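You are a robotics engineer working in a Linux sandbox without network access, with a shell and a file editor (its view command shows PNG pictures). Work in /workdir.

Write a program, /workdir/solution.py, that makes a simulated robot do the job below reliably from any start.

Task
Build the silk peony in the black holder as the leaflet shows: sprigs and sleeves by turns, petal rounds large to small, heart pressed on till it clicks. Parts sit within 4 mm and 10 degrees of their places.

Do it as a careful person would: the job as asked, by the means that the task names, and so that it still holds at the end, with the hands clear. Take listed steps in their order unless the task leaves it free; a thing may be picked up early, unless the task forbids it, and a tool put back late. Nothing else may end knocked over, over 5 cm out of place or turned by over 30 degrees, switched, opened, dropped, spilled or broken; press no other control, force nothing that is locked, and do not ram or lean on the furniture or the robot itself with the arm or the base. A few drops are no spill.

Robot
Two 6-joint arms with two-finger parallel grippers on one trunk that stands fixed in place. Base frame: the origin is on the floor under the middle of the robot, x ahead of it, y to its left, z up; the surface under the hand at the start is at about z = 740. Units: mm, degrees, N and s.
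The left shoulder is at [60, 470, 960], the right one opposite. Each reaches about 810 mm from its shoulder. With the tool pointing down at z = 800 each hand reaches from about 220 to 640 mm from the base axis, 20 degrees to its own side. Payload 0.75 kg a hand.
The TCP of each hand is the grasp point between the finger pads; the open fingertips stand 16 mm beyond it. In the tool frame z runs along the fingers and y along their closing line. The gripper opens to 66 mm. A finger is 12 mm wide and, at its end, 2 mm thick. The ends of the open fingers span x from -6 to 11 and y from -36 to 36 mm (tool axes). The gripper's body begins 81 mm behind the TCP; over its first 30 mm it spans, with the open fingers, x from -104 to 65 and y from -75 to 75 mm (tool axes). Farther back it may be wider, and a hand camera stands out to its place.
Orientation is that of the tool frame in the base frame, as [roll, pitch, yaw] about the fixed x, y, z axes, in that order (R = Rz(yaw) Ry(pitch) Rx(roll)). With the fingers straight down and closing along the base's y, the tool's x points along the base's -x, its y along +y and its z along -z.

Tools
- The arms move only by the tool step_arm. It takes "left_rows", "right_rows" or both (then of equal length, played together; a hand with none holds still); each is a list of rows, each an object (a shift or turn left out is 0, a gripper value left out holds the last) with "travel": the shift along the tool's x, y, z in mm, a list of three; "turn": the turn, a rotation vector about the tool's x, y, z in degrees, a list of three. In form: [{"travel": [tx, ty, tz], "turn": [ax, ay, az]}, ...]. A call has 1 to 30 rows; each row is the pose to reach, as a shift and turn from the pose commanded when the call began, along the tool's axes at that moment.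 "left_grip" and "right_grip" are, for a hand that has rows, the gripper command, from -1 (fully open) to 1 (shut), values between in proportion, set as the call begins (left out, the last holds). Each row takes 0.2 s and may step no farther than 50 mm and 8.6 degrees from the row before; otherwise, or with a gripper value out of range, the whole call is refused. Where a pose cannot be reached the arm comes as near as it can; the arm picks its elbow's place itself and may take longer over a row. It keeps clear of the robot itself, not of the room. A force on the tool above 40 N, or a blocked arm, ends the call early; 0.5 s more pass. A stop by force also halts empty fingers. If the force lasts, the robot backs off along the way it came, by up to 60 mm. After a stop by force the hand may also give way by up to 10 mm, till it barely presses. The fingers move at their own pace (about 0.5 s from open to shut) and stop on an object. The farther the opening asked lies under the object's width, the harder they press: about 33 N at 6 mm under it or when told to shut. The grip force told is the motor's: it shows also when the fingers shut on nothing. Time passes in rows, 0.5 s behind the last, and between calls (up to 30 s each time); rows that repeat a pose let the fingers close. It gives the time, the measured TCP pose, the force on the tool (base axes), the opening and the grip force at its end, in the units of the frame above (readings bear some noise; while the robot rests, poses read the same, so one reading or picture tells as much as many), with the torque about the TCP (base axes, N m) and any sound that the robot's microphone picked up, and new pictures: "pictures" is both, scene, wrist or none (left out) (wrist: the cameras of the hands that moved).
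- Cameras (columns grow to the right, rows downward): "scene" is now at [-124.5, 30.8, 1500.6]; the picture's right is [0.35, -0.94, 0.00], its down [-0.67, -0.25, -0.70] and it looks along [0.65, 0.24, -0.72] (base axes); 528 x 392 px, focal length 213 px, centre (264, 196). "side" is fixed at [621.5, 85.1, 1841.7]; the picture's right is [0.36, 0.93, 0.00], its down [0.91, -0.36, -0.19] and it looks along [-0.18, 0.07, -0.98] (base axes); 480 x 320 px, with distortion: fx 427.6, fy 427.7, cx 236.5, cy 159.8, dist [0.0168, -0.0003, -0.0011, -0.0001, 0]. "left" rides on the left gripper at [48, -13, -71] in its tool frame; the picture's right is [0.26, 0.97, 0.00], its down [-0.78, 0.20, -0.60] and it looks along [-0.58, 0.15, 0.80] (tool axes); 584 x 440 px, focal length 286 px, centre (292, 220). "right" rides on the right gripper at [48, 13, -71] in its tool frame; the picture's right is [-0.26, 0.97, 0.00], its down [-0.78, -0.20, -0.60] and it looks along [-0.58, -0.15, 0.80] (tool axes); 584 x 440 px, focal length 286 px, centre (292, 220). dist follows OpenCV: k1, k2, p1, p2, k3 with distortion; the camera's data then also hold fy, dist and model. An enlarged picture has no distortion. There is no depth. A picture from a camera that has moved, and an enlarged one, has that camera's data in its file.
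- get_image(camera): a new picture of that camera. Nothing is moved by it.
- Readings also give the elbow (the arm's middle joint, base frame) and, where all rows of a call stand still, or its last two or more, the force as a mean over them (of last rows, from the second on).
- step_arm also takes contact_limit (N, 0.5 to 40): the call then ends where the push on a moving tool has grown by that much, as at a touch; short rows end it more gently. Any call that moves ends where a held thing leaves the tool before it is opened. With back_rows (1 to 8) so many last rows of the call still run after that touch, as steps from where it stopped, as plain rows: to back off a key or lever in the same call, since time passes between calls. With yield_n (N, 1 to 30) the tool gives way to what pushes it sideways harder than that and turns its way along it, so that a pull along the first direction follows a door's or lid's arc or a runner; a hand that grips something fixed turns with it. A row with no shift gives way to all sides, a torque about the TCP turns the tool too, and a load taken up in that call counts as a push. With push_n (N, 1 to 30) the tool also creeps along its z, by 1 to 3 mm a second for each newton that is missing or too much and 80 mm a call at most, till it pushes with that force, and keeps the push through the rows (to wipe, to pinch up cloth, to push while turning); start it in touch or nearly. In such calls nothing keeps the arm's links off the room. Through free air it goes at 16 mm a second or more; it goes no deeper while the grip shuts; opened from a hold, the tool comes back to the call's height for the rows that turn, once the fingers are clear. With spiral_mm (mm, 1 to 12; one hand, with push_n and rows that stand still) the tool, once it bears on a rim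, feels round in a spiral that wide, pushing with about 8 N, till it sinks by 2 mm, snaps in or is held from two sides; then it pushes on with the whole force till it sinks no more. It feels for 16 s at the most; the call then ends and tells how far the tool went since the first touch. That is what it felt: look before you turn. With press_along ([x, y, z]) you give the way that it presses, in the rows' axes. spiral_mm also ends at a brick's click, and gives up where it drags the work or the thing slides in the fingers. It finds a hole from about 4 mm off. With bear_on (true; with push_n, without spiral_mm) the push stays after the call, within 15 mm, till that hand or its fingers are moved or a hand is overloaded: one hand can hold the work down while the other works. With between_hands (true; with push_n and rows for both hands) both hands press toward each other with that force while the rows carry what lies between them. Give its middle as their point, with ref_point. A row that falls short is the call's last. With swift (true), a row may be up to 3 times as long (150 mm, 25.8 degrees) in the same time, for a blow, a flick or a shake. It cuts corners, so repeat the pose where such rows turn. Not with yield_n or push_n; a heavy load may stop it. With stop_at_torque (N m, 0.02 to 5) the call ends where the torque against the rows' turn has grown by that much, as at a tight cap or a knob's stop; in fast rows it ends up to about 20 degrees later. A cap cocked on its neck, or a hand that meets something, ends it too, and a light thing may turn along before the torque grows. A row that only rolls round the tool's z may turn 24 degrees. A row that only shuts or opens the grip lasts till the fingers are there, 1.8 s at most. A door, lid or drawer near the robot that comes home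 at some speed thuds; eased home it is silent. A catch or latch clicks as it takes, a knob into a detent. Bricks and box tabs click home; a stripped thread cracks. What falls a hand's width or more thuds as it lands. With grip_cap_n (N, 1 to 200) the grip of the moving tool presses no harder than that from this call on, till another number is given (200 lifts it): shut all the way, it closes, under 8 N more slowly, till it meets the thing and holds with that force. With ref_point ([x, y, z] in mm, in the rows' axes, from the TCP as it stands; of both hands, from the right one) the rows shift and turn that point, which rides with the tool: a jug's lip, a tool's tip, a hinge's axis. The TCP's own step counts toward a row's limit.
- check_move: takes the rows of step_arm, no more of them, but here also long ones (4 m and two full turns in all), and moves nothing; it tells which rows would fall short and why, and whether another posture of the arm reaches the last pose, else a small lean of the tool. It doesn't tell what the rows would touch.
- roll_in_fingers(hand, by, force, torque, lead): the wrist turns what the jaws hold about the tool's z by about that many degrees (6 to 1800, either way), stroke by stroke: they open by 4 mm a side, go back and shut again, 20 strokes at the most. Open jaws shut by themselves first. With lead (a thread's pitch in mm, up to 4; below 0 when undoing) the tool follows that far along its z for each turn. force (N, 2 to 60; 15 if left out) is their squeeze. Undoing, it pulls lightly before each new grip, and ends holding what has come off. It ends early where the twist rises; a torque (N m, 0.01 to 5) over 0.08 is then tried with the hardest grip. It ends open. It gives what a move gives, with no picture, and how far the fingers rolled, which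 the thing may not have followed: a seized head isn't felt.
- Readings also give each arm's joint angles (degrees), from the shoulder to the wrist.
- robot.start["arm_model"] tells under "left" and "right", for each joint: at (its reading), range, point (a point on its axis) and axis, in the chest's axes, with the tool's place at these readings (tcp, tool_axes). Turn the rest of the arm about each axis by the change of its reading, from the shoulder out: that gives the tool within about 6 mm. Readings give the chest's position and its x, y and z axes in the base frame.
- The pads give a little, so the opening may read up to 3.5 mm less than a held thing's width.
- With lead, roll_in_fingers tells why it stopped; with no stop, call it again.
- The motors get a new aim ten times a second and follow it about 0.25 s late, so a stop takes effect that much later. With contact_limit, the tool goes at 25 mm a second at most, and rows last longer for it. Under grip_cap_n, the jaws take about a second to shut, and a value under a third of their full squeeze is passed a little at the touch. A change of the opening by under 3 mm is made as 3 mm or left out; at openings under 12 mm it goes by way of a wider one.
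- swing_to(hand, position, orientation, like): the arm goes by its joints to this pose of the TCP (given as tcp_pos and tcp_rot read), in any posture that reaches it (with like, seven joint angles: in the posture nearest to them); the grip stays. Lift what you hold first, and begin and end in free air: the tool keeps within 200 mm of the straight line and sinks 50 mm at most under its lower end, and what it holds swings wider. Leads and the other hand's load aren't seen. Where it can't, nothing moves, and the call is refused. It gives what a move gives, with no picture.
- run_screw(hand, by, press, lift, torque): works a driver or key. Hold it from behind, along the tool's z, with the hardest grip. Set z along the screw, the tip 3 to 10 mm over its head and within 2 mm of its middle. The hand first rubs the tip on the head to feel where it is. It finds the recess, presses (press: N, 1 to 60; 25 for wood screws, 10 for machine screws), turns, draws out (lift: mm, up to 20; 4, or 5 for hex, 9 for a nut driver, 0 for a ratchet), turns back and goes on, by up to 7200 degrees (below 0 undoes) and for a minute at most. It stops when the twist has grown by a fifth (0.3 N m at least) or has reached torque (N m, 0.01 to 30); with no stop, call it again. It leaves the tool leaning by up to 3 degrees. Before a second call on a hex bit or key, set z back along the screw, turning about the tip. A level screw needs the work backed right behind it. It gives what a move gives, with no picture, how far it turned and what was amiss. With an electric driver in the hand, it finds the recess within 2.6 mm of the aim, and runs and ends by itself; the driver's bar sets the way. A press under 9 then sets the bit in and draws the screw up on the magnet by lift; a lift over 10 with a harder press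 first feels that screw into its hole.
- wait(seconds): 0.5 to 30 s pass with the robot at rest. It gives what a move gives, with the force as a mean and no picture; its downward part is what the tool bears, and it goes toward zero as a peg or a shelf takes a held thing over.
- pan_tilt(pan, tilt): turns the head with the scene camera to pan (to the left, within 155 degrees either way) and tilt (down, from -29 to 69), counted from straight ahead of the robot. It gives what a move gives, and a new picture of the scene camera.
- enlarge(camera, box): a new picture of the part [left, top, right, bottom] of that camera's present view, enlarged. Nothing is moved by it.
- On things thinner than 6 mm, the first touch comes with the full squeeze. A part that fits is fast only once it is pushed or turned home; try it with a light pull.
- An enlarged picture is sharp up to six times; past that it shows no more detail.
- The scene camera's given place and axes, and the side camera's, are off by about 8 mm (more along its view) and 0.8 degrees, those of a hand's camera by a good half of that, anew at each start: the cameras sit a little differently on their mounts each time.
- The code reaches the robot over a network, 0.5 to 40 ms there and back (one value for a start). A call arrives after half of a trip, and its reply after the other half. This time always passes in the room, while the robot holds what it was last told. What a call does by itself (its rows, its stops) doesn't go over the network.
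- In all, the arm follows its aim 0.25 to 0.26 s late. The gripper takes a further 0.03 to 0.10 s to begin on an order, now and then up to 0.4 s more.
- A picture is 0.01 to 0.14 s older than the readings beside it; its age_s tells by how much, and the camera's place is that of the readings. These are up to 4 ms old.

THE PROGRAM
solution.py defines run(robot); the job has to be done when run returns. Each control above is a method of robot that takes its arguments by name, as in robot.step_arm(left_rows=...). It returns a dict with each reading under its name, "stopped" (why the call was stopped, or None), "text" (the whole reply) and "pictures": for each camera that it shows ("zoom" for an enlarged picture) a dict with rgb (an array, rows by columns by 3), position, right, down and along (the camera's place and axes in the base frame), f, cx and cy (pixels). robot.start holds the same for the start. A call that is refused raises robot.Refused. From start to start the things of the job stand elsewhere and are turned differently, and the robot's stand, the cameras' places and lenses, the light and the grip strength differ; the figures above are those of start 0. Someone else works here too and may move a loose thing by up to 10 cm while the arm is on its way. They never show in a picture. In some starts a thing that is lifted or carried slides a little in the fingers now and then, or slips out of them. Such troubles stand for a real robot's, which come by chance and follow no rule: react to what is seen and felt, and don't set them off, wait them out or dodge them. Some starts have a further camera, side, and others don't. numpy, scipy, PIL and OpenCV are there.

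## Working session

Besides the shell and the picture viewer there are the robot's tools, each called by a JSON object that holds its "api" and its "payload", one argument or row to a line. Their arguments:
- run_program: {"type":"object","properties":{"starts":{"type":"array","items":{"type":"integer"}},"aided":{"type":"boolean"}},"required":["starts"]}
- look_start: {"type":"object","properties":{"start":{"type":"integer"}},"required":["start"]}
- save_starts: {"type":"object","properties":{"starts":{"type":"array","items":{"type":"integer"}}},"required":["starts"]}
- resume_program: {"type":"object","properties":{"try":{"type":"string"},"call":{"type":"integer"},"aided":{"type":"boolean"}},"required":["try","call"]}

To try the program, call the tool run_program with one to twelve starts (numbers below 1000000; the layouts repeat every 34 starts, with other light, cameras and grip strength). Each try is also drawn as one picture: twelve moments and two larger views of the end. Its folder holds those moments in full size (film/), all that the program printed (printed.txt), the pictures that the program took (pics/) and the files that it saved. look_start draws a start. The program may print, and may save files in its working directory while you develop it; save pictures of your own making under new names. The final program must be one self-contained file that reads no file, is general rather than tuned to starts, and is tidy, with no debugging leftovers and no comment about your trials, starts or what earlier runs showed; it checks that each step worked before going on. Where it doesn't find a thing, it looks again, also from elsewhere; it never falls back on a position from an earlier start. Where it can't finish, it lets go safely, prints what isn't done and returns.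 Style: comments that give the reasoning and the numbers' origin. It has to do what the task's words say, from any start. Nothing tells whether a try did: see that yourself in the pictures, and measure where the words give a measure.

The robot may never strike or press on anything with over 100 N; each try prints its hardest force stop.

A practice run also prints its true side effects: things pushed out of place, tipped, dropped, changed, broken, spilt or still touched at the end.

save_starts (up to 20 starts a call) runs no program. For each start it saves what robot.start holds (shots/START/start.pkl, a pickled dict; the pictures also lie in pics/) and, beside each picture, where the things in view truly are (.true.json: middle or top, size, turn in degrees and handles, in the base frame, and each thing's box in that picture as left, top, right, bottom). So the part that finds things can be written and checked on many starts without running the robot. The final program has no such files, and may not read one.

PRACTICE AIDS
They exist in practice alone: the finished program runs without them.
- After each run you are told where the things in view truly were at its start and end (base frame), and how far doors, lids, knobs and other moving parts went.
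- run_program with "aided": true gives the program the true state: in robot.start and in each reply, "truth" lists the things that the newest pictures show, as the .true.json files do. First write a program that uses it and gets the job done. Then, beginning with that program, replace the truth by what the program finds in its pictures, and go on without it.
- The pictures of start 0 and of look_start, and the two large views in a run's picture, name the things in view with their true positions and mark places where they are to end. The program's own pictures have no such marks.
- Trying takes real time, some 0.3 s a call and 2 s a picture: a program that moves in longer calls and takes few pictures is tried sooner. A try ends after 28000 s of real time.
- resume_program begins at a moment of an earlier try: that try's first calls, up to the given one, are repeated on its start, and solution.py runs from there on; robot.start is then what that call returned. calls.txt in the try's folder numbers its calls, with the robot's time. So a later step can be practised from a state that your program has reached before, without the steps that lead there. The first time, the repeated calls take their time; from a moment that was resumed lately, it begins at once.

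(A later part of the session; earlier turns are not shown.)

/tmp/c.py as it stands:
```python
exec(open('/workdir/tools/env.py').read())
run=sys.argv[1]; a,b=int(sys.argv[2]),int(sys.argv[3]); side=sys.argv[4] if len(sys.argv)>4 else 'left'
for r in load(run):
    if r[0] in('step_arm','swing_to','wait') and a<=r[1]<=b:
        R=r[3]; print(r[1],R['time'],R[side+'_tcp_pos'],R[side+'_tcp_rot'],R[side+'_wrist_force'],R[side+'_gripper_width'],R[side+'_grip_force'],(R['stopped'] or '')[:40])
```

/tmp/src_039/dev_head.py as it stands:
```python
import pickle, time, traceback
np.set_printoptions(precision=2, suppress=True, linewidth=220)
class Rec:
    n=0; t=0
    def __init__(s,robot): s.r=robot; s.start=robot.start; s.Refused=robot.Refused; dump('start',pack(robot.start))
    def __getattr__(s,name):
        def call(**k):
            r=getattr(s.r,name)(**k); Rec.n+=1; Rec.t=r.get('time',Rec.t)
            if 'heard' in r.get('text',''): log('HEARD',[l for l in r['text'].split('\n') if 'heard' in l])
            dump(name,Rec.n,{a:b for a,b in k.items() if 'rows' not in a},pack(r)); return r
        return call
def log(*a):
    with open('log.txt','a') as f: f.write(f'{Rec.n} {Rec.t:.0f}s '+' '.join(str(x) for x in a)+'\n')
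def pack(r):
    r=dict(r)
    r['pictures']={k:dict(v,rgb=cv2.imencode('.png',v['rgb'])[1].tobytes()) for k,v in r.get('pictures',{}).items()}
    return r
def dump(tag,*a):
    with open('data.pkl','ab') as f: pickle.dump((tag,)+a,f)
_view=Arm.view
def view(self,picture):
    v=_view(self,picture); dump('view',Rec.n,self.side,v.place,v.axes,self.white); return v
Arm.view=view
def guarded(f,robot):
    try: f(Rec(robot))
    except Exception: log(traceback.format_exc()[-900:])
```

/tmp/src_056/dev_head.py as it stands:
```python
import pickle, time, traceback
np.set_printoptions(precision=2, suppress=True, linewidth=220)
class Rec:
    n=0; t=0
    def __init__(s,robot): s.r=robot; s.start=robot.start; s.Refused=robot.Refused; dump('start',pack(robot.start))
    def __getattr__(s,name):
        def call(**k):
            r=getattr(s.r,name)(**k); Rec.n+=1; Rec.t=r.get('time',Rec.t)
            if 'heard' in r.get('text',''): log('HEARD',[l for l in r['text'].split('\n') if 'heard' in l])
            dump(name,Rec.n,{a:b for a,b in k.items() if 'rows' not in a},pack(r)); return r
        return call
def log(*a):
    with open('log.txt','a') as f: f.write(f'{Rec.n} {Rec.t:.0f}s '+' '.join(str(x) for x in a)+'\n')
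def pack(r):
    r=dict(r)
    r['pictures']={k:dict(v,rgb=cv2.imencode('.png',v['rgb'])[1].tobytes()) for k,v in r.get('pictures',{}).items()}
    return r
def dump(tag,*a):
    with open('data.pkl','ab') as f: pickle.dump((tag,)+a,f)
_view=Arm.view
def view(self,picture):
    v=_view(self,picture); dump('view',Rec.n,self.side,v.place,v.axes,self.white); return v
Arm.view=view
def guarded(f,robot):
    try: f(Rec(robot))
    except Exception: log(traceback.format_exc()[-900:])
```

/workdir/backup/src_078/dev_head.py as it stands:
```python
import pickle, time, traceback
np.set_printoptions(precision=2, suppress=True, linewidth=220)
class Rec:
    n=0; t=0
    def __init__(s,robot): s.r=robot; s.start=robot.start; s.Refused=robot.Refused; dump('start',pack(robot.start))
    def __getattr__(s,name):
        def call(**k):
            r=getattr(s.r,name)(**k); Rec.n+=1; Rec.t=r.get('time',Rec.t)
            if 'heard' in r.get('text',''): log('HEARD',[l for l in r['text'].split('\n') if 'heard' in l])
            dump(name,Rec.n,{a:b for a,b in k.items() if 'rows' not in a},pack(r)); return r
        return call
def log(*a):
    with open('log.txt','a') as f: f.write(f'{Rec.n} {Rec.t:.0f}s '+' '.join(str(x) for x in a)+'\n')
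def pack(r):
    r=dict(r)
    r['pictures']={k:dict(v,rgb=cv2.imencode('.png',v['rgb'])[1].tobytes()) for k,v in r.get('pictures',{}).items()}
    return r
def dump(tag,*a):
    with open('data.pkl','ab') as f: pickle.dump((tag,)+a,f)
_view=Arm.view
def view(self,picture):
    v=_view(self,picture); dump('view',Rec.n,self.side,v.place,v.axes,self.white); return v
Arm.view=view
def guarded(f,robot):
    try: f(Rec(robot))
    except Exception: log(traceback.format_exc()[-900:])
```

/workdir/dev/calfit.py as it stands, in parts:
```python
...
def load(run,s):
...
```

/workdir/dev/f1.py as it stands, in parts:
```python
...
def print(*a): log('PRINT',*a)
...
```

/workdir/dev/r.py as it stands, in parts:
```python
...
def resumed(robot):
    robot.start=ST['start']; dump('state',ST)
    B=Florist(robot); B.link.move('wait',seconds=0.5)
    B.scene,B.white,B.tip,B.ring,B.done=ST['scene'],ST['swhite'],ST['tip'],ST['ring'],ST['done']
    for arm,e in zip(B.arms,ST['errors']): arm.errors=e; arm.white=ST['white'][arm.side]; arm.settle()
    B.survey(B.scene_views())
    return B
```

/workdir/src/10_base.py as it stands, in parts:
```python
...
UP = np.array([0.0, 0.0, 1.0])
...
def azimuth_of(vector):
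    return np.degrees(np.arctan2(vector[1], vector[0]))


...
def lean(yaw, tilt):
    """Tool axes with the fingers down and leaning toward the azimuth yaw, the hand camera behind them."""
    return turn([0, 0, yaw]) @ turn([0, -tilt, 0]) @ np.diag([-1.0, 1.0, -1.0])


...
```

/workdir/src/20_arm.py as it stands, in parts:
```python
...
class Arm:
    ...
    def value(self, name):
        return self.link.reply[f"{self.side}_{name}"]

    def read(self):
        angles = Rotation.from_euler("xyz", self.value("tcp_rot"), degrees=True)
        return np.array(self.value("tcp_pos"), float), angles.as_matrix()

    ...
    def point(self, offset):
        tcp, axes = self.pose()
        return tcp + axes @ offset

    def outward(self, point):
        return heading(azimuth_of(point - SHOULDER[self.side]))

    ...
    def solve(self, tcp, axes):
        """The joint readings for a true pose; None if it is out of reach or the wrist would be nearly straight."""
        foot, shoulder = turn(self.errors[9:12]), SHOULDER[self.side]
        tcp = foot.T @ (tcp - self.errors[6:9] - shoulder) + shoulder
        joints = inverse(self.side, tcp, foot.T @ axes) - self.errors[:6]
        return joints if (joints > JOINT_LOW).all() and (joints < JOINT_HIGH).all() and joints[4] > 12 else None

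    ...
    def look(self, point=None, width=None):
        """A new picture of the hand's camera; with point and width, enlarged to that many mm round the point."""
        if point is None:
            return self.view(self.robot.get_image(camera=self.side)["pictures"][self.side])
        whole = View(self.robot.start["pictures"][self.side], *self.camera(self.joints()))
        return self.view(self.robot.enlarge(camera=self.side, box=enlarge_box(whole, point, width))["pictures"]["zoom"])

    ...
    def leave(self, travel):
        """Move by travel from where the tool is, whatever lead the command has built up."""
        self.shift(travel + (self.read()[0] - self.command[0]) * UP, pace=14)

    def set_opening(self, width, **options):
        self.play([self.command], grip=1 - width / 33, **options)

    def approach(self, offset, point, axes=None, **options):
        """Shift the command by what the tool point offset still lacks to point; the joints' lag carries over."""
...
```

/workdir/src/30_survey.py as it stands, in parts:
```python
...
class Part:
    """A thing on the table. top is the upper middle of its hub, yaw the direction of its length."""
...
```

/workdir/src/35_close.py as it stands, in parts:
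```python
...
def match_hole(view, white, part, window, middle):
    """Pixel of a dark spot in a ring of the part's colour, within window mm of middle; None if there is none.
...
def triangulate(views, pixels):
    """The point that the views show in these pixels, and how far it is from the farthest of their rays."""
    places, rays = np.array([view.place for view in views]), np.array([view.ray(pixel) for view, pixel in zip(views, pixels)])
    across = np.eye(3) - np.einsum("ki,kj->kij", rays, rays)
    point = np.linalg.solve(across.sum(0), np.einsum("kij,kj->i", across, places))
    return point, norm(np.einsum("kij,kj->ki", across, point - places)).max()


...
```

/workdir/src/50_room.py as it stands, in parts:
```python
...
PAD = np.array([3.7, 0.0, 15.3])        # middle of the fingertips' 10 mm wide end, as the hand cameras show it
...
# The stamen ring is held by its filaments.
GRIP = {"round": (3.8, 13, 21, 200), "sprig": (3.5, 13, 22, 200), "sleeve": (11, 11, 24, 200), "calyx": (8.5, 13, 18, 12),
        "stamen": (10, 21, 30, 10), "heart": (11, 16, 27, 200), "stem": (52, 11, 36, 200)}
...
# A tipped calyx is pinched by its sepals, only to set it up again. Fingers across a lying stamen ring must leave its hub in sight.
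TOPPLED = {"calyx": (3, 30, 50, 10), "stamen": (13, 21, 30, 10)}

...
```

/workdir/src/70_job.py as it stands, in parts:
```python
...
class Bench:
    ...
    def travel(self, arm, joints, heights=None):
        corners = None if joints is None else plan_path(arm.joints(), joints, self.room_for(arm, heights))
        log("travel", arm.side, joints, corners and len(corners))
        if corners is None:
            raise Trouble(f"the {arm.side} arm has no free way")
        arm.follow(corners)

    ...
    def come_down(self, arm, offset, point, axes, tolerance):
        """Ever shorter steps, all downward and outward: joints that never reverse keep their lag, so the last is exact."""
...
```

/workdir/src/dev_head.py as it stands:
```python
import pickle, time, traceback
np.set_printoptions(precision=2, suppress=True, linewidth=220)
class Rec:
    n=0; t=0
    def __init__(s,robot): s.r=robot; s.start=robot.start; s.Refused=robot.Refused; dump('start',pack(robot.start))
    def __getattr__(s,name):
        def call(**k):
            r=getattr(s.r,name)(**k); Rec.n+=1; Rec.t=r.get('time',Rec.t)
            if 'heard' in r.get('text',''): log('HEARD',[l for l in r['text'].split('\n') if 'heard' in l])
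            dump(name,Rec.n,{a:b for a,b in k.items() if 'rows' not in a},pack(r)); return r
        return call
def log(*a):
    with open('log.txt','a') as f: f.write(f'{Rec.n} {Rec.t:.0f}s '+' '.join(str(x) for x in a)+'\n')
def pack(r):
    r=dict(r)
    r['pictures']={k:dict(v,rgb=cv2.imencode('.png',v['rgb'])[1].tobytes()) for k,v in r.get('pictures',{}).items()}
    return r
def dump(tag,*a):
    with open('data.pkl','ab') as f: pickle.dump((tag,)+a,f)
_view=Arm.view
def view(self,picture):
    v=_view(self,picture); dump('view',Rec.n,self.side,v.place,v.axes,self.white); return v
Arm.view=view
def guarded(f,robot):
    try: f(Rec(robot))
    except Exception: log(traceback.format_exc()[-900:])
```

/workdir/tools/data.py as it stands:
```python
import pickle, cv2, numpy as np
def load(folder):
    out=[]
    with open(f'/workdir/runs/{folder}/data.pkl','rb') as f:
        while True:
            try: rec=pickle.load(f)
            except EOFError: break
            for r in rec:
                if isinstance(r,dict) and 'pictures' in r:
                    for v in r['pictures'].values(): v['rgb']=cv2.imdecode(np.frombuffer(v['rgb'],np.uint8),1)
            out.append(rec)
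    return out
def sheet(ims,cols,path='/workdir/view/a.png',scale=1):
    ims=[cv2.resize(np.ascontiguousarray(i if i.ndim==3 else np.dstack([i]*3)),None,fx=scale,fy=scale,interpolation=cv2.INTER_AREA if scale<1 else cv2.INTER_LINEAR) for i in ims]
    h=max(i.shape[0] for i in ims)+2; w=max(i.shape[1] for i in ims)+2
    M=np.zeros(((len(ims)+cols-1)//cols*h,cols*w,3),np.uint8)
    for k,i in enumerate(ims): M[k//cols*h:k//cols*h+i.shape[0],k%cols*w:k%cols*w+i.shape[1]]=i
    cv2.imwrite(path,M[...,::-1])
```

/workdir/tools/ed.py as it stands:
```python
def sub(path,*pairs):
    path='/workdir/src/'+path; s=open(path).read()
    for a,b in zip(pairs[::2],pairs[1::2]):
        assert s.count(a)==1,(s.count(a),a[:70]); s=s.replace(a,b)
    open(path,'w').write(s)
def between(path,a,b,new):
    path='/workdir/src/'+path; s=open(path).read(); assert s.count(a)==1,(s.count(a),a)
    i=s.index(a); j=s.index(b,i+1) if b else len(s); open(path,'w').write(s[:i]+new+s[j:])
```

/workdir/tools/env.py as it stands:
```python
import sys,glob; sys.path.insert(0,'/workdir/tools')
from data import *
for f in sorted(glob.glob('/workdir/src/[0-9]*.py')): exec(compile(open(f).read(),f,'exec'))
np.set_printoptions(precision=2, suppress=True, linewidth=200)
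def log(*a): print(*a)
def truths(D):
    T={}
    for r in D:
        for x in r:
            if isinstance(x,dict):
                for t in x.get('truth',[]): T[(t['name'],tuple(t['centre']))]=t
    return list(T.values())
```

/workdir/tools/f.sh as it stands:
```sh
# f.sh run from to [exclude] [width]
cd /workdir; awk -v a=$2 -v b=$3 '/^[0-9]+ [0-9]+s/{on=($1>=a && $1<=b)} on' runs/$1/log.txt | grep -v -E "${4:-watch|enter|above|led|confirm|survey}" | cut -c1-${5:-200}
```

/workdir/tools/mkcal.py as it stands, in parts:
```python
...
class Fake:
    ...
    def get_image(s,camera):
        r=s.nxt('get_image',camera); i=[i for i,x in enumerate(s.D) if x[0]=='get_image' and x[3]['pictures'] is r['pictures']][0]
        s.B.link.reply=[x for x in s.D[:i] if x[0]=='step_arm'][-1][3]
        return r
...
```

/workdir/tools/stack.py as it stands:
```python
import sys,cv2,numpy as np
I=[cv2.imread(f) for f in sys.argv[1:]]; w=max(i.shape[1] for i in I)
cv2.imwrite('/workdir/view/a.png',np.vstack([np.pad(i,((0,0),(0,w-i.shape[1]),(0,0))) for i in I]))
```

View /workdir/view/a.png

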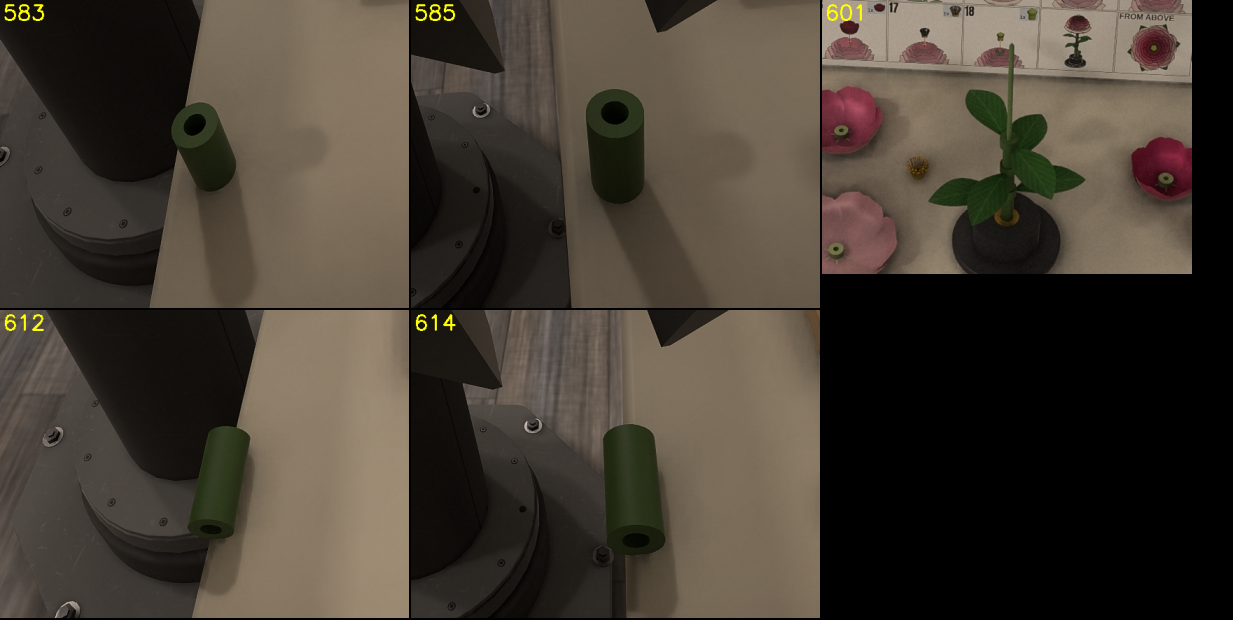

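```bash
cd /workdir && python3 - <<'E'
exec(open('/workdir/tools/ed.py').read())
sub('50_room.py','"sleeve": (11, 11, 24, 200), "calyx": (8.5','"sleeve": (11, 11, 30, 200), "calyx": (8.5',
 'TOPPLED = {"calyx": (3, 30, 50, 10), "stamen": (13, 21, 30, 10)}','TOPPLED = {"calyx": (3, 30, 50, 10), "stamen": (13, 21, 30, 10), "sleeve": (11, 11, 24, 200)}')
E
grep -E "sight .*round" runs/079_start293/log.txt | cut -c1-60; cat tools/pics.py; sh tools/f.sh 079_start287 775 830 'watch|enter|above|led|confirm|survey' 200;  sh tools/f.sh 079_start291 885 940 'watch|enter|above|led|confirm|survey' 200
```

```text
675 971s sight 122 mm petal round mouth [ 0.02 -0.08  0.96] 
723 1038s sight 112 mm petal round mouth [ 0.09 -0.01  1.04]
774 1107s sight 98 mm petal round mouth [-0.28  0.07  0.8 ] 
826 1174s sight 84 mm petal round mouth [ 0.15 -0.09  0.52] 
875 1238s sight 70 mm petal round mouth [ 0.08 -0.41  0.83] 
937 1317s sight 56 mm petal round mouth [0.05 0.23 1.14] 0.0
1007 1418s sight 42 mm petal round mouth [ 0.   -0.01  0.93]
# usage: pics.py run cols scale camera from to [rot]
exec(open('/workdir/tools/env.py').read())
run,cols,sc,cam=sys.argv[1],int(sys.argv[2]),float(sys.argv[3]),sys.argv[4]
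sel=set()
for a in sys.argv[5].split(','):
    a=[int(v) for v in a.split('-')]; sel|=set(range(a[0],a[-1]+1))
gain=float(sys.argv[6]) if len(sys.argv)>6 else 1
ims=[]
for r in load(run):
    if r[0] in('enlarge','get_image') and r[1] in sel and cam in('any',r[2]['camera']):
        p=list(r[3]['pictures'].values())[0]; I=p['rgb']
        if p['down'][2]>0.3 and abs(p['along'][2])<.7: I=I[::-1,::-1]
        I=np.clip(I*gain,0,255).astype(np.uint8); cv2.putText(I,str(r[1]),(4,28),0,1,(255,255,0),2); ims.append(I)
sheet(ims,cols,scale=sc); print(len(ims))
780 1111s opened 21 20.8
781 1113s travel left [-12.77 -29.27 114.41   0.38  86.87  -0.62] 1
784 1117s travel left [12.65 28.37 92.54  4.99 37.27 -8.01] 1
788 1123s inspect 84 mm petal round [584.09 286.56 747.56] [0.07 0.47 0.05] 0.02551181935193373
798 1132s down [-3.23  0.58 -1.13] [-0.21 -1.12  0.23] [2.6 3.8 3.9 4.7 3.1 4.5 4.3 5.9 4.7 7.2]
799 1133s gripped 84 mm petal round 11.7 -19.338705616593852 24 [-0.43 -0.   -0.9 ] [ 9.86  0.   18.24]
800 1135s travel left [35.08 33.79 42.35  0.58 80.31  1.65] 2
801 1139s HEARD ['heard: thud']
801 1139s SHORT 15 []
801 1139s TROUBLE the left arm stopped short: stopped in row 13 (left hand): the held thing left the tool; the commanded pose is now the measured one
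803 1141s travel left [-12.77 -29.27 114.41   0.38  86.87  -0.62] 1
817 1150s travel left [ -1.48  46.79  58.87  11.65  54.65 -26.39] 1
821 1156s inspect 84 mm petal round [664.89 386.12 769.37] [-22.58  -9.63  21.87] 0.04767464073503866
822 1157s travel left [ -0.67  40.5   66.26  11.99  53.63 -27.09] 1
826 1160s inspect 84 mm petal round [664.95 385.64 769.01] [ 0.06 -0.48 -0.36] 0.0342125083484014
892 1234s opened 21 21.1
893 1236s travel left [-13.53 -30.1  114.62   4.09  84.29  -1.94] 1
896 1240s travel left [ 18.33  60.21  30.91  21.57  86.07 -84.21] 1
900 1247s inspect 70 mm petal round [547.15 204.65 747.43] [-2.85  0.65 -0.07] 0.01647538594206848
908 1255s down [-0.71  0.71  0.17] [-0.57 -1.29  0.47] [-3.7  0.5  3.   3.9  3.8  4.6  3.9  4.3]
909 1256s gripped 70 mm petal round 11.9 -103.49563861824498 18 [-0.32  0.   -0.95] [ 5.6  -0.   18.57]
910 1258s travel left [42.2  10.62 76.92  3.69 72.88  0.96] 2
911 1262s HEARD ['heard: thud']
911 1262s SHORT 14 []
911 1262s TROUBLE the left arm stopped short: stopped in row 13 (left hand): the held thing left the tool; the commanded pose is now the measured one
913 1263s travel left [-13.53 -30.1  114.62   4.09  84.29  -1.94] 1
928 1272s travel left [ 39.86 -15.11 121.48   0.64  76.46 -34.46] 1
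930 1276s search [('heart', [365.0, -77.0, 756.0])]
930 1276s travel left [ 30.04   1.78 132.55 -18.99  32.38 -45.45] 1
932 1280s search [('42 mm petal round', [539.0, 151.0, 748.0]), ('heart', [879.0, -33.0, 756.0])]
932 1280s travel left [ 58.73  59.33  32.21   4.23 105.85 -71.42] 3
934 1288s search [('56 mm petal round', [395.0, 3.0, 748.0])]
934 1288s travel left [  9.31  28.91  91.57  15.24  75.81 -88.98] 3
936 1295s search [('42 mm petal round', [525.0, 143.0, 748.0])]
936 1295s travel left [ 17.93   0.32 135.99  39.78  48.42  25.72] 1
938 1302s search []
938 1302s travel left [14.26 15.67 85.4  21.01 87.81 60.07] 1
940 1306s search [('70 mm petal round', [523.0, 169.0, 748.0])]
940 1306s travel left [-13.53 -30.1  114.62   4.09  84.29  -1.94] 1
```

```bash
cd /workdir && cat > /tmp/v.py <<'E'
exec(open('/workdir/tools/env.py').read())
D=load('079_start293'); calls=[r[1] for r in D if r[0]=='enlarge' and r[2]['camera']=='right']
sel=[max(c for c in calls if c<=k) for k in (675,723,774,826,875,937)]; print(sel)
E
python3 /tmp/v.py; python3 tools/pics.py 079_start293 3 0.75 right 675,723,774,826,875,937 1.3; cp view/a.png view/b.png;  python3 tools/pics.py 079_start287 3 0.75 any 819,821,824,826 1.3; cp view/a.png view/c.png; python3 tools/stack.py view/b.png view/c.png
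```

```text
[675, 723, 774, 826, 875, 937]
6
4
```

View /workdir/view/a.png

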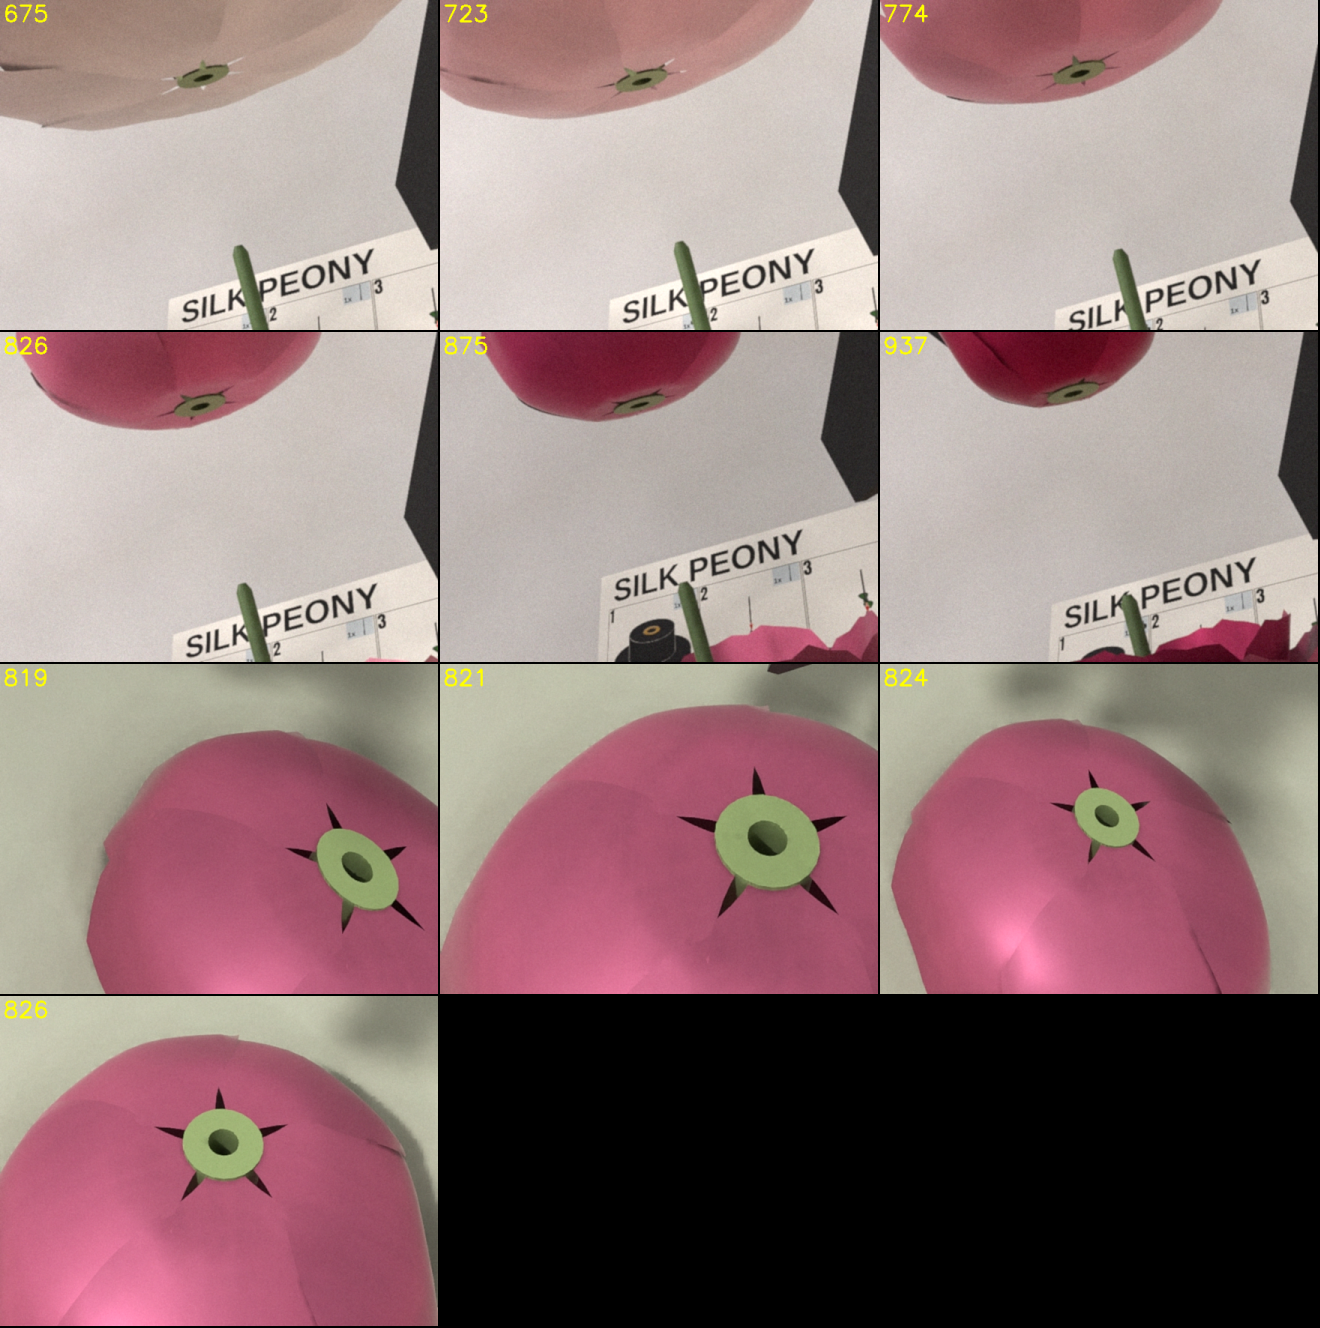

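```bash
cd /workdir && cat tools/b2.sh; python3 tools/state.py 079_start287 11 && cat > dev/e0.py <<'E'
def truth_of(B,name):
    T=[t for t in B.robot.get_image(camera='scene')['truth'] if name in t['name']]
    return [(t['name'],t['centre'],t.get('tilt')) for t in T]
def locate(B,arm,part,axes):
    views=[]; out=arm.outward(part.top)
    for k,shift in enumerate((90*UP-25*out+45*axes[:,1],45*UP-8*out)):
        tcp=part.top+shift-axes@PAD
        if k==0: B.travel(arm,arm.solve(tcp,axes))
        else: arm.approach(PAD,part.top+shift,axes)
        views.append(arm.look(part.top,130))
    px=[match_hole(v,arm.white,part,40,part.top) for v in views]
    if any(p is None for p in px): log('no hole',px); return False
    top,miss=triangulate(views,px); log('located',top,miss); part.top=top; return True
E
cat > dev/e1.py <<'E'
def main(robot):
    B=resumed(robot); arm=B.left
    log(B.robot.get_image(camera='scene')['truth'][:16])
    B.parts=[p for p in B.parts if p.width!=84]
    part=Part('round',[665,385.6,769],width=84); out=azimuth_of(arm.outward(part.top))
    for yaw,tilt,opening,deep,force in ((0,0,18,3,3),(35,0,18,3,8),(0,20,18,3,3),(0,0,66,20,8),(35,0,66,20,20)):
        axes=lean(out+yaw,tilt); arm.set_opening(opening)
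        if not locate(B,arm,part,axes): break
        off=PAD+[5*(tilt>0),0,0]
        miss=B.come_down(arm,off,part.top-deep*UP,axes,1.0)
        log('at',arm.point(off)-part.top,arm.value('wrist_force')); arm.look()
        arm.set_opening(0,grip_cap_n=force)
        log('shut',arm.opening(),arm.point(off)-part.top,arm.value('grip_force')); arm.look()
        arm.leave(25*UP); log('lifted',arm.opening(),arm.point(off)-part.top); arm.look()
        if arm.opening()>4: B.come_down(arm,off,part.top-deep*UP+UP,axes,3)
        arm.set_opening(opening); arm.leave(60*UP)
def run(robot): guarded(main,robot)
E
sh tools/b2.sh dev/r.py dev/e0.py dev/e1.py
```

```text
cd /workdir; cat src/[0-9]*.py src/dev_head.py "$@" > solution.py; python3 -m py_compile solution.py
```

{"api": "resume_program", "payload": {
  "try": "079_start287",
  "call": 816,
  "aided": true
}}

```text
start 287: the program ran to its end; ended at 1161 s after 15 calls; force stops 0; side effects: none; picture: runs/080_start287/film.png
truly, at the start (base frame, mm): stem holder middle [537.0, 127.0, 760.0], turned 173.0 degrees; flower stem middle [297.0, 205.0, 757.0], turned -173.0 degrees; leaf sprig middle [388.0, -172.0, 746.0], turned -87.0 degrees; stem sleeve middle [297.0, -75.0, 759.0], turned 157.0 degrees; leaf sprig middle [460.0, -217.0, 746.0], turned -86.0 degrees; stem sleeve middle [309.0, -176.0, 759.0], turned -40.0 degrees; leaf sprig middle [577.0, -174.0, 746.0], turned 113.0 degrees; stem sleeve middle [342.0, -307.0, 751.0], turned 169.0 degrees; calyx middle [471.0, -101.0, 746.0], turned 29.0 degrees; petal round middle [610.0, 448.0, 747.0], turned -33.0 degrees; petal round middle [443.0, 299.0, 751.0], turned -85.0 degrees; petal round middle [417.0, 467.0, 754.0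], turned -107.0 degrees; petal round middle [580.0, 288.0, 754.0], turned 91.0 degrees; petal round middle [569.0, -15.0, 753.0], turned 67.0 degrees; petal round middle [388.0, -26.0, 752.0], turned 58.0 degrees; petal round middle [379.0, 56.0, 750.0], turned -37.0 degrees
truly, at the end (base frame, mm): stem holder middle [537.0, 127.0, 760.0], turned 173.0 degrees; flower stem middle [537.0, 127.0, 868.0], turned -73.0 degrees; leaf sprig middle [537.0, 127.0, 818.0], turned -55.0 degrees; leaf sprig middle [536.0, 127.0, 849.0], turned -164.0 degrees; leaf sprig middle [537.0, 127.0, 879.0], turned 94.0 degrees; calyx middle [537.0, 128.0, 910.0], turned 35.0 degrees; petal round middle [536.0, 127.0, 923.0], turned -63.0 degrees; petal round middle [537.0, 127.0, 935.0], turned -84.0 degrees; petal round middle [537.0, 127.0, 945.0], turned -110.0 degrees; petal round middle [661.0, 387.0, 754.0], turned -112.0 degrees; petal round middle [569.0, -15.0, 753.0], turned 67.0 degrees; petal round middle [385.0, -26.0, 752.0], turned 58.0 degrees; petal round middle [370.0, 57.0, 750.0], turned -31.0 degrees; stamen ring middle [551.0, -283.0, 748.0], turned -97.0 degrees; iron handle middle [379.0, -496.0, 757.0], turned -90.0 degrees; iron handle middle [379.0, -551.0, 757.0], turned -90.0 degrees
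```

```bash
cd /workdir && cut -c1-400 runs/080_start287/log.txt | tail -20; python3 - <<'E'
exec(open('/workdir/tools/env.py').read())
D=load('080_start287')
for r in D:
    if r[0]=='get_image':
        for t in r[3].get('truth',[]):
            if 'round' in t['name']: print({k:v for k,v in t.items() if k!='box'})
        break
E
```

```text
13 1157s survey [('42 mm petal round', [372.0, 56.0, 748.0]), ('56 mm petal round', [387.0, -27.0, 748.0]), ('70 mm petal round', [570.0, -16.0, 748.0]), ('84 mm petal round', [687.0, 396.0, 748.0]), ('stamen', [552.0, -283.0, 747.0]), ('heart', [277.0, -136.0, 756.0])] 0
14 1157s [{'name': 'stem holder', 'centre': [537.0, 127.0, 760.0], 'size': [100.0, 100.0, 40.0], 'yaw': 173.0, 'tilt': 0, 'foot_top_z': [740.0, 780.0]}, {'name': 'flower stem', 'centre': [537.0, 127.0, 868.0], 'size': [11.0, 11.0, 236.0], 'yaw': -73.0, 'tilt': 0, 'foot_top_z': [750.0, 986.0]}, {'name': 'leaf sprig', 'centre': [537.0, 127.0, 818.0], 'size': [140.0, 32.0, 12.0], 'yaw': -55.0, 'tilt'
15 1161s travel left None None
15 1161s Traceback (most recent call last):
  File "solution.py", line 1766, in guarded
    try: f(Rec(robot))
         ~^^^^^^^^^^^^
  File "solution.py", line 1798, in main
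    if not locate(B,arm,part,axes): break
           ~~~~~~^^^^^^^^^^^^^^^^^
  File "solution.py", line 1785, in locate
    if k==0: B.travel(arm,arm.solve(tcp,axes))
             ~~~~~~~~^^^^^^^^^^^^^^^^^^^^^^^^^
  File "solution.py", line 1012, in travel
    raise Trouble(f"the {arm.side} arm has no free way")
<run_path>.Trouble: the left arm has no free way

{'name': 'petal round', 'centre': [536.0, 127.0, 923.0], 'size': [122.0, 116.0, 13.0], 'yaw': -63.0, 'tilt': 0, 'foot_top_z': [916.0, 930.0]}
{'name': 'petal round', 'centre': [537.0, 127.0, 935.0], 'size': [112.0, 107.0, 23.0], 'yaw': -84.0, 'tilt': 0, 'foot_top_z': [924.0, 947.0]}
{'name': 'petal round', 'centre': [537.0, 127.0, 945.0], 'size': [98.0, 93.0, 28.0], 'yaw': -110.0, 'tilt': 0, 'foot_top_z': [931.0, 959.0]}
{'name': 'petal round', 'centre': [661.0, 387.0, 754.0], 'size': [84.0, 80.0, 29.0], 'yaw': -112.0, 'tilt': 180, 'foot_top_z': [740.0, 769.0]}
{'name': 'petal round', 'centre': [569.0, -15.0, 753.0], 'size': [70.0, 67.0, 27.0], 'yaw': 67.0, 'tilt': 0, 'foot_top_z': [740.0, 767.0]}
{'name': 'petal round', 'centre': [385.0, -26.0, 752.0], 'size': [56.0, 53.0, 23.0], 'yaw': 58.0, 'tilt': 0, 'foot_top_z': [740.0, 763.0]}
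{'name': 'petal round', 'centre': [370.0, 57.0, 750.0], 'size': [42.0, 40.0, 19.0], 'yaw': -31.0, 'tilt': 0, 'foot_top_z': [740.0, 759.0]}
```

```bash
cd /workdir && cat > dev/e1.py <<'E'
def main(robot):
    B=resumed(robot); arm=B.left
    B.parts=[p for p in B.parts if p.width!=84]
    part=Part('round',[665,385.6,769],width=84); o=arm.outward(part.top); out=azimuth_of(o)
    axes=lean(out,22); arm.set_opening(18); locate(B,arm,part,axes); off=PAD+[5,0,0]
    arm.set_opening(0,grip_cap_n=10)
    B.come_down(arm,off,part.top-2*UP,axes,1.0); log('at',arm.point(off)-part.top,arm.value('wrist_force')); arm.look()
    for k in range(1,12):
        arm.approach(off,part.top-3*UP-10*k*o,axes); log('drag',arm.point(off)-part.top,arm.value('wrist_force'))
    arm.look(); arm.leave(60*UP); part.top=part.top-105*o; log(truth_of(B,'round')[3])
    for yaw,tilt,opening,deep,force in ((0,0,18,3,3),(35,0,18,3,8),(0,20,18,3,3),(0,0,66,20,8),(35,0,66,20,20)):
        axes=lean(out+yaw,tilt); arm.set_opening(opening)
        if not locate(B,arm,part,axes): break
        off=PAD+[5*(tilt>0),0,0]
        miss=B.come_down(arm,off,part.top-deep*UP,axes,1.0)
        log('at',arm.point(off)-part.top,arm.value('wrist_force')); arm.look()
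        arm.set_opening(0,grip_cap_n=force)
        log('shut',arm.opening(),arm.point(off)-part.top,arm.value('grip_force')); arm.look()
        try: arm.leave(25*UP)
        except Trouble as e: log(e)
        log('lifted',arm.opening(),arm.point(off)-part.top,truth_of(B,'round')[3]); arm.look()
        if arm.opening()>4: B.come_down(arm,off,part.top-deep*UP+UP,axes,3)
        arm.set_opening(opening); arm.leave(60*UP)
def run(robot): guarded(main,robot)
E
sh tools/b2.sh dev/r.py dev/e0.py dev/e1.py
```

```text
(no output)
```

{"api": "resume_program", "payload": {
  "try": "079_start287",
  "call": 816,
  "aided": true
}}

```text
start 287: the program ran to its end; ended at 1179 s after 31 calls; force stops 1, the hardest at 59 N; side effects: none; picture: runs/081_start287/film.png
truly, at the start (base frame, mm): stem holder middle [537.0, 127.0, 760.0], turned 173.0 degrees; flower stem middle [297.0, 205.0, 757.0], turned -173.0 degrees; leaf sprig middle [388.0, -172.0, 746.0], turned -87.0 degrees; stem sleeve middle [297.0, -75.0, 759.0], turned 157.0 degrees; leaf sprig middle [460.0, -217.0, 746.0], turned -86.0 degrees; stem sleeve middle [309.0, -176.0, 759.0], turned -40.0 degrees; leaf sprig middle [577.0, -174.0, 746.0], turned 113.0 degrees; stem sleeve middle [342.0, -307.0, 751.0], turned 169.0 degrees; calyx middle [471.0, -101.0, 746.0], turned 29.0 degrees; petal round middle [610.0, 448.0, 747.0], turned -33.0 degrees; petal round middle [443.0, 299.0, 751.0], turned -85.0 degrees; petal round middle [417.0, 467.0, 754.0], turned -107.0 degrees; petal round middle [580.0, 288.0, 754.0], turned 91.0 degrees; petal round middle [569.0, -15.0, 753.0], turned 67.0 degrees; petal round middle [388.0, -26.0, 752.0], turned 58.0 degrees;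 petal round middle [379.0, 56.0, 750.0], turned -37.0 degrees
truly, at the end (base frame, mm): stem holder middle [537.0, 127.0, 760.0], turned 173.0 degrees; leaf sprig middle [537.0, 127.0, 818.0], turned -55.0 degrees; leaf sprig middle [536.0, 127.0, 849.0], turned -164.0 degrees; leaf sprig middle [537.0, 127.0, 879.0], turned 94.0 degrees; petal round middle [536.0, 127.0, 923.0], turned -63.0 degrees; petal round middle [537.0, 127.0, 935.0], turned -84.0 degrees; petal round middle [537.0, 127.0, 945.0], turned -110.0 degrees; petal round middle [659.0, 387.0, 754.0], turned -49.0 degrees; petal round middle [569.0, -15.0, 753.0], turned 67.0 degrees; petal round middle [385.0, -26.0, 752.0], turned 58.0 degrees; petal round middle [370.0, 57.0, 750.0], turned -31.0 degrees; stamen ring middle [551.0, -283.0, 748.0], turned -97.0 degrees; flower heart middle [276.0, -135.0, 748.0], turned 81.0 degrees; iron handle middle [379.0, -496.0, 757.0], turned -90.0 degrees; iron handle middle [379.0, -551.0, 757.0], turned -90.0 degrees; iron handle middle [379.0, -444.0, 757.0], turned -90.0 degrees
```

```bash
cd /workdir && cut -c1-200 runs/081_start287/log.txt | grep -v -E "survey|travel" | tail -60
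```

```text
18 1167s located [664.54 385.86 770.01] 0.143081509335341
29 1178s down [-0.25  0.2  -0.89] [-0.37 -2.06  0.07] [2.7 3.5 3.4 3.  2.9 7.3 4.1 8.2 7.8 8.6]
29 1178s at [ 0.25 -0.2  -1.11] [17.1, -1.4, 8.6]
31 1179s SHORT 1 []
31 1179s guarded
    try: f(Rec(robot))
         ~^^^^^^^^^^^^
  File "solution.py", line 1799, in main
    arm.approach(off,part.top-3*UP-10*k*o,axes); log('drag',arm.point(off)-part.top,arm.value('wrist_force'))
    ~~~~~~~~~~~~^^^^^^^^^^^^^^^^^^^^^^^^^^^^^^^
  File "solution.py", line 319, in approach
    self.shift(point - tcp - axes @ offset, turn_of(axes @ now.T), **options)
    ~~~~~~~~~~^^^^^^^^^^^^^^^^^^^^^^^^^^^^^^^^^^^^^^^^^^^^^^^^^^^^^^^^^^^^^^^
  File "solution.py", line 306, in shift
    self.play(poses, **options)
    ~~~~~~~~~^^^^^^^^^^^^^^^^^^
  File "solution.py", line 272, in play
    raise Trouble(f"the {self.side} arm stopped short: {reply['stopped'] or 'out of reach'}")
<run_path>.Trouble: the left arm stopped short: stopped in row 1 (left hand): the force on the tool passed its limit at 59 N (the readings are from after the stop); the commanded pose is now the measu
```

```bash
cd /workdir && python3 /tmp/c.py 081_start287 15 31; python3 tools/pics.py 081_start287 3 0.7 left 15-31 1.3
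```

```text
15 1165.0 [635.5, 438.0, 862.7] [-178.9, 18.5, 174.7] [-14.8, 0.7, 2.2] 18.0 0.1 
17 1166.9 [651.4, 387.7, 826.2] [-179.0, 19.9, 174.1] [-13.8, 2.0, 2.4] 18.0 0.2 
19 1168.4 [654.0, 387.1, 826.9] [-178.9, 20.7, 174.1] [-1.3, 0.1, 1.4] 0.1 0.0 
20 1169.9 [655.3, 387.1, 808.9] [-179.1, 19.8, 174.1] [-12.7, 1.9, 2.7] 0.1 0.0 
21 1171.0 [659.9, 388.3, 798.0] [-179.1, 19.9, 174.2] [-15.2, 1.6, 3.5] 0.1 0.1 
22 1172.0 [662.0, 388.2, 792.1] [-179.0, 19.8, 174.3] [-15.6, 2.5, 3.4] 0.1 0.1 
23 1172.9 [662.6, 388.0, 787.7] [-179.0, 19.9, 174.3] [-14.4, 2.2, 3.0] 0.1 0.2 
24 1173.6 [663.1, 388.0, 785.7] [-179.0, 19.9, 174.3] [-15.1, 2.0, 2.9] 0.1 0.1 
25 1174.3 [665.0, 387.8, 784.6] [-179.0, 20.2, 174.3] [-14.1, 1.6, 7.3] 0.1 0.0 
26 1175.1 [666.6, 387.8, 784.4] [-179.0, 20.7, 174.4] [4.4, -0.1, 4.1] 0.1 0.0 
27 1176.0 [666.8, 387.6, 783.9] [-179.0, 21.4, 174.4] [14.8, -1.3, 8.2] 0.1 0.0 
28 1176.9 [665.7, 387.7, 783.8] [-179.0, 22.0, 174.5] [16.0, -1.6, 7.8] 0.1 0.1 
29 1177.7 [663.4, 387.5, 782.4] [-178.9, 22.1, 174.5] [17.1, -1.4, 8.6] 0.0 0.0 
31 1178.6 [659.6, 386.5, 784.0] [-179.1, 21.4, 174.3] [-7.6, 0.5, 2.3] 0.1 0.0 stopped in row 1 (left hand): the force 
3
```

View /workdir/view/a.png

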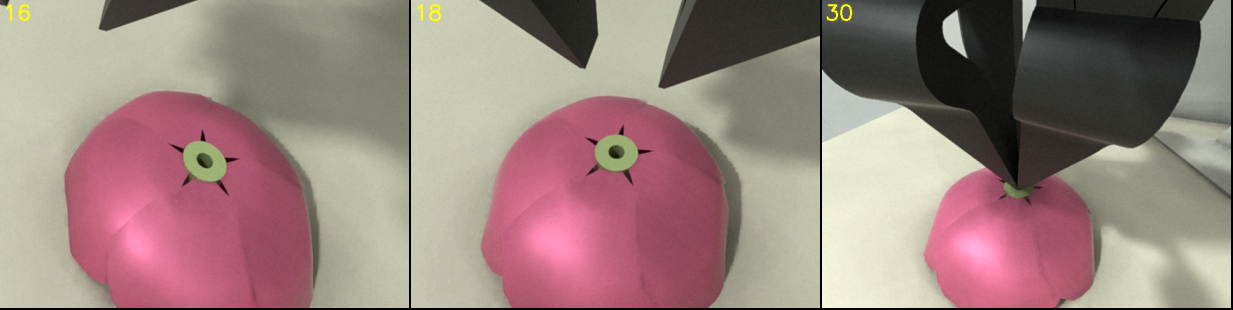

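```bash
cd /workdir && cat > dev/e1.py <<'E'
def main(robot):
    B=resumed(robot); arm=B.left
    B.parts=[p for p in B.parts if p.width!=84]
    part=Part('round',[665,385.6,769],width=84); o=arm.outward(part.top); out=azimuth_of(o)
    for yaw,tilt,opening,deep,force in ((0,30,19,2.5,3),(25,30,19,2.5,8),(0,30,66,19,5),(25,30,66,19,20),(-15,30,66,21,10)):
        axes=lean(out+yaw,tilt); arm.set_opening(opening)
        if not locate(B,arm,part,axes): break
        off=PAD+[5*(tilt>0),0,0]
        miss=B.come_down(arm,off,part.top-deep*UP,axes,1.5)
        log('at',arm.point(off)-part.top,arm.value('wrist_force'),arm.opening()); arm.look()
        arm.set_opening(0,grip_cap_n=force)
        log('shut',arm.opening(),arm.point(off)-part.top,arm.value('grip_force')); arm.look()
        try: arm.leave(35*UP-8*o)
        except Trouble as e: log(e)
        log('lifted',arm.opening(),arm.point(off)-part.top,[t for t in truth_of(B,'round') if t[2]>20]); arm.look()
        if arm.opening()>4: B.come_down(arm,off,part.top-deep*UP+UP,axes,3)
        arm.set_opening(opening); arm.leave(60*UP-10*o)
def run(robot): guarded(main,robot)
E
sh tools/b2.sh dev/r.py dev/e0.py dev/e1.py
```

```text
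(no output)
```

{"api": "resume_program", "payload": {
  "try": "079_start287",
  "call": 816,
  "aided": true
}}

```text
start 287: the program ran to its end; ended at 1231 s after 76 calls; force stops 1, the hardest at 91 N; side effects: none; picture: runs/082_start287/film.png
truly, at the start (base frame, mm): stem holder middle [537.0, 127.0, 760.0], turned 173.0 degrees; flower stem middle [297.0, 205.0, 757.0], turned -173.0 degrees; leaf sprig middle [388.0, -172.0, 746.0], turned -87.0 degrees; stem sleeve middle [297.0, -75.0, 759.0], turned 157.0 degrees; leaf sprig middle [460.0, -217.0, 746.0], turned -86.0 degrees; stem sleeve middle [309.0, -176.0, 759.0], turned -40.0 degrees; leaf sprig middle [577.0, -174.0, 746.0], turned 113.0 degrees; stem sleeve middle [342.0, -307.0, 751.0], turned 169.0 degrees; calyx middle [471.0, -101.0, 746.0], turned 29.0 degrees; petal round middle [610.0, 448.0, 747.0], turned -33.0 degrees; petal round middle [443.0, 299.0, 751.0], turned -85.0 degrees; petal round middle [417.0, 467.0, 754.0], turned -107.0 degrees; petal round middle [580.0, 288.0, 754.0], turned 91.0 degrees; petal round middle [569.0, -15.0, 753.0], turned 67.0 degrees; petal round middle [388.0, -26.0, 752.0], turned 58.0 degrees; petal round middle [379.0, 56.0, 750.0], turned -37.0 degrees
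truly, at the end (base frame, mm): stem holder middle [537.0, 127.0, 760.0], turned 173.0 degrees; leaf sprig middle [537.0, 127.0, 818.0], turned -55.0 degrees; leaf sprig middle [536.0, 127.0, 849.0], turned -164.0 degrees; leaf sprig middle [537.0, 127.0, 879.0], turned 94.0 degrees; petal round middle [536.0, 127.0, 923.0], turned -63.0 degrees; petal round middle [537.0, 127.0, 935.0], turned -84.0 degrees; petal round middle [537.0, 127.0, 945.0], turned -110.0 degrees; petal round middle [792.0, 283.0, 755.0], turned -98.0 degrees; petal round middle [569.0, -15.0, 753.0], turned 67.0 degrees; petal round middle [385.0, -26.0, 752.0], turned 58.0 degrees; petal round middle [370.0, 57.0, 750.0], turned -31.0 degrees; stamen ring middle [551.0, -283.0, 748.0], turned -97.0 degrees; flower heart middle [276.0, -135.0, 748.0], turned 81.0 degrees; iron handle middle [379.0, -496.0, 757.0], turned -90.0 degrees; iron handle middle [379.0, -551.0, 757.0], turned -90.0 degrees; iron handle middle [379.0, -444.0, 757.0], turned -90.0 degrees
```

```bash
cd /workdir && cut -c1-200 runs/082_start287/log.txt | grep -v -E "survey|travel" | tail -60
```

```text
18 1167s located [664.22 385.79 770.76] 0.3335973987456154
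28 1176s down [-1.06  0.32 -2.34] [-0.26 -2.48  0.06] [1.  3.6 3.8 4.  4.2 4.9 5.5 4.5 7.7 7.7]
28 1176s at [ 1.06 -0.32 -0.16] [15.6, -2.4, 7.7] 19.1
30 1182s shut 10.2 [-0.07  0.11  0.07] 2.1
33 1183s lifted 0.0 [-19.59   2.42   6.75] [('petal round', [651.0, 387.0, 754.0], 180)]
41 1191s located [655.14 385.51 769.  ] 0.2244624082693999
48 1200s down [-2.83 -0.36 -3.95] [-0.14 -0.97 -0.52] [ 3.2  4.1  3.8  3.7  3.8  8.  11.1]
48 1200s at [2.83 0.36 1.45] [9.4, -2.4, 11.1] 19.1
50 1201s shut 0.0 [2.75 1.79 1.66] 25.8
53 1202s lifted 0.0 [-15.47   4.5    7.42] []
61 1210s located [645.1  384.61 768.69] 0.07112991439504993
66 1217s down [ -4.04  -0.09 -10.22] [ 0.18 -1.21  0.13] [ 4.1  4.7  5.3  8.5 11.7]
66 1217s at [ 4.04  0.09 -8.78] [-7.4, 1.7, 11.7] 66.0
68 1223s shut 63.1 [ 5.59 -0.13 -7.75] 3.4
71 1225s lifted 37.6 [-14.96   2.27  -0.63] [('petal round', [638.0, 387.0, 754.0], 180)]
76 1230s SHORT 4 []
76 1230s                    ~~~~~~~~~~~^^^^^^^^^^^^^^^^^^^^^^^^^^^^^^^^^^^^
  File "solution.py", line 1148, in come_down
    arm.approach(offset, goal, axes if height > 10 else None, pace=4)
    ~~~~~~~~~~~~^^^^^^^^^^^^^^^^^^^^^^^^^^^^^^^^^^^^^^^^^^^^^^^^^^^^^
  File "solution.py", line 319, in approach
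    self.shift(point - tcp - axes @ offset, turn_of(axes @ now.T), **options)
    ~~~~~~~~~~^^^^^^^^^^^^^^^^^^^^^^^^^^^^^^^^^^^^^^^^^^^^^^^^^^^^^^^^^^^^^^^
  File "solution.py", line 306, in shift
    self.play(poses, **options)
    ~~~~~~~~~^^^^^^^^^^^^^^^^^^
  File "solution.py", line 272, in play
    raise Trouble(f"the {self.side} arm stopped short: {reply['stopped'] or 'out of reach'}")
<run_path>.Trouble: the left arm stopped short: stopped in row 4 (left hand): the force on the tool passed its limit at 91 N (the readings are from after the stop); the commanded pose is now the measu
```

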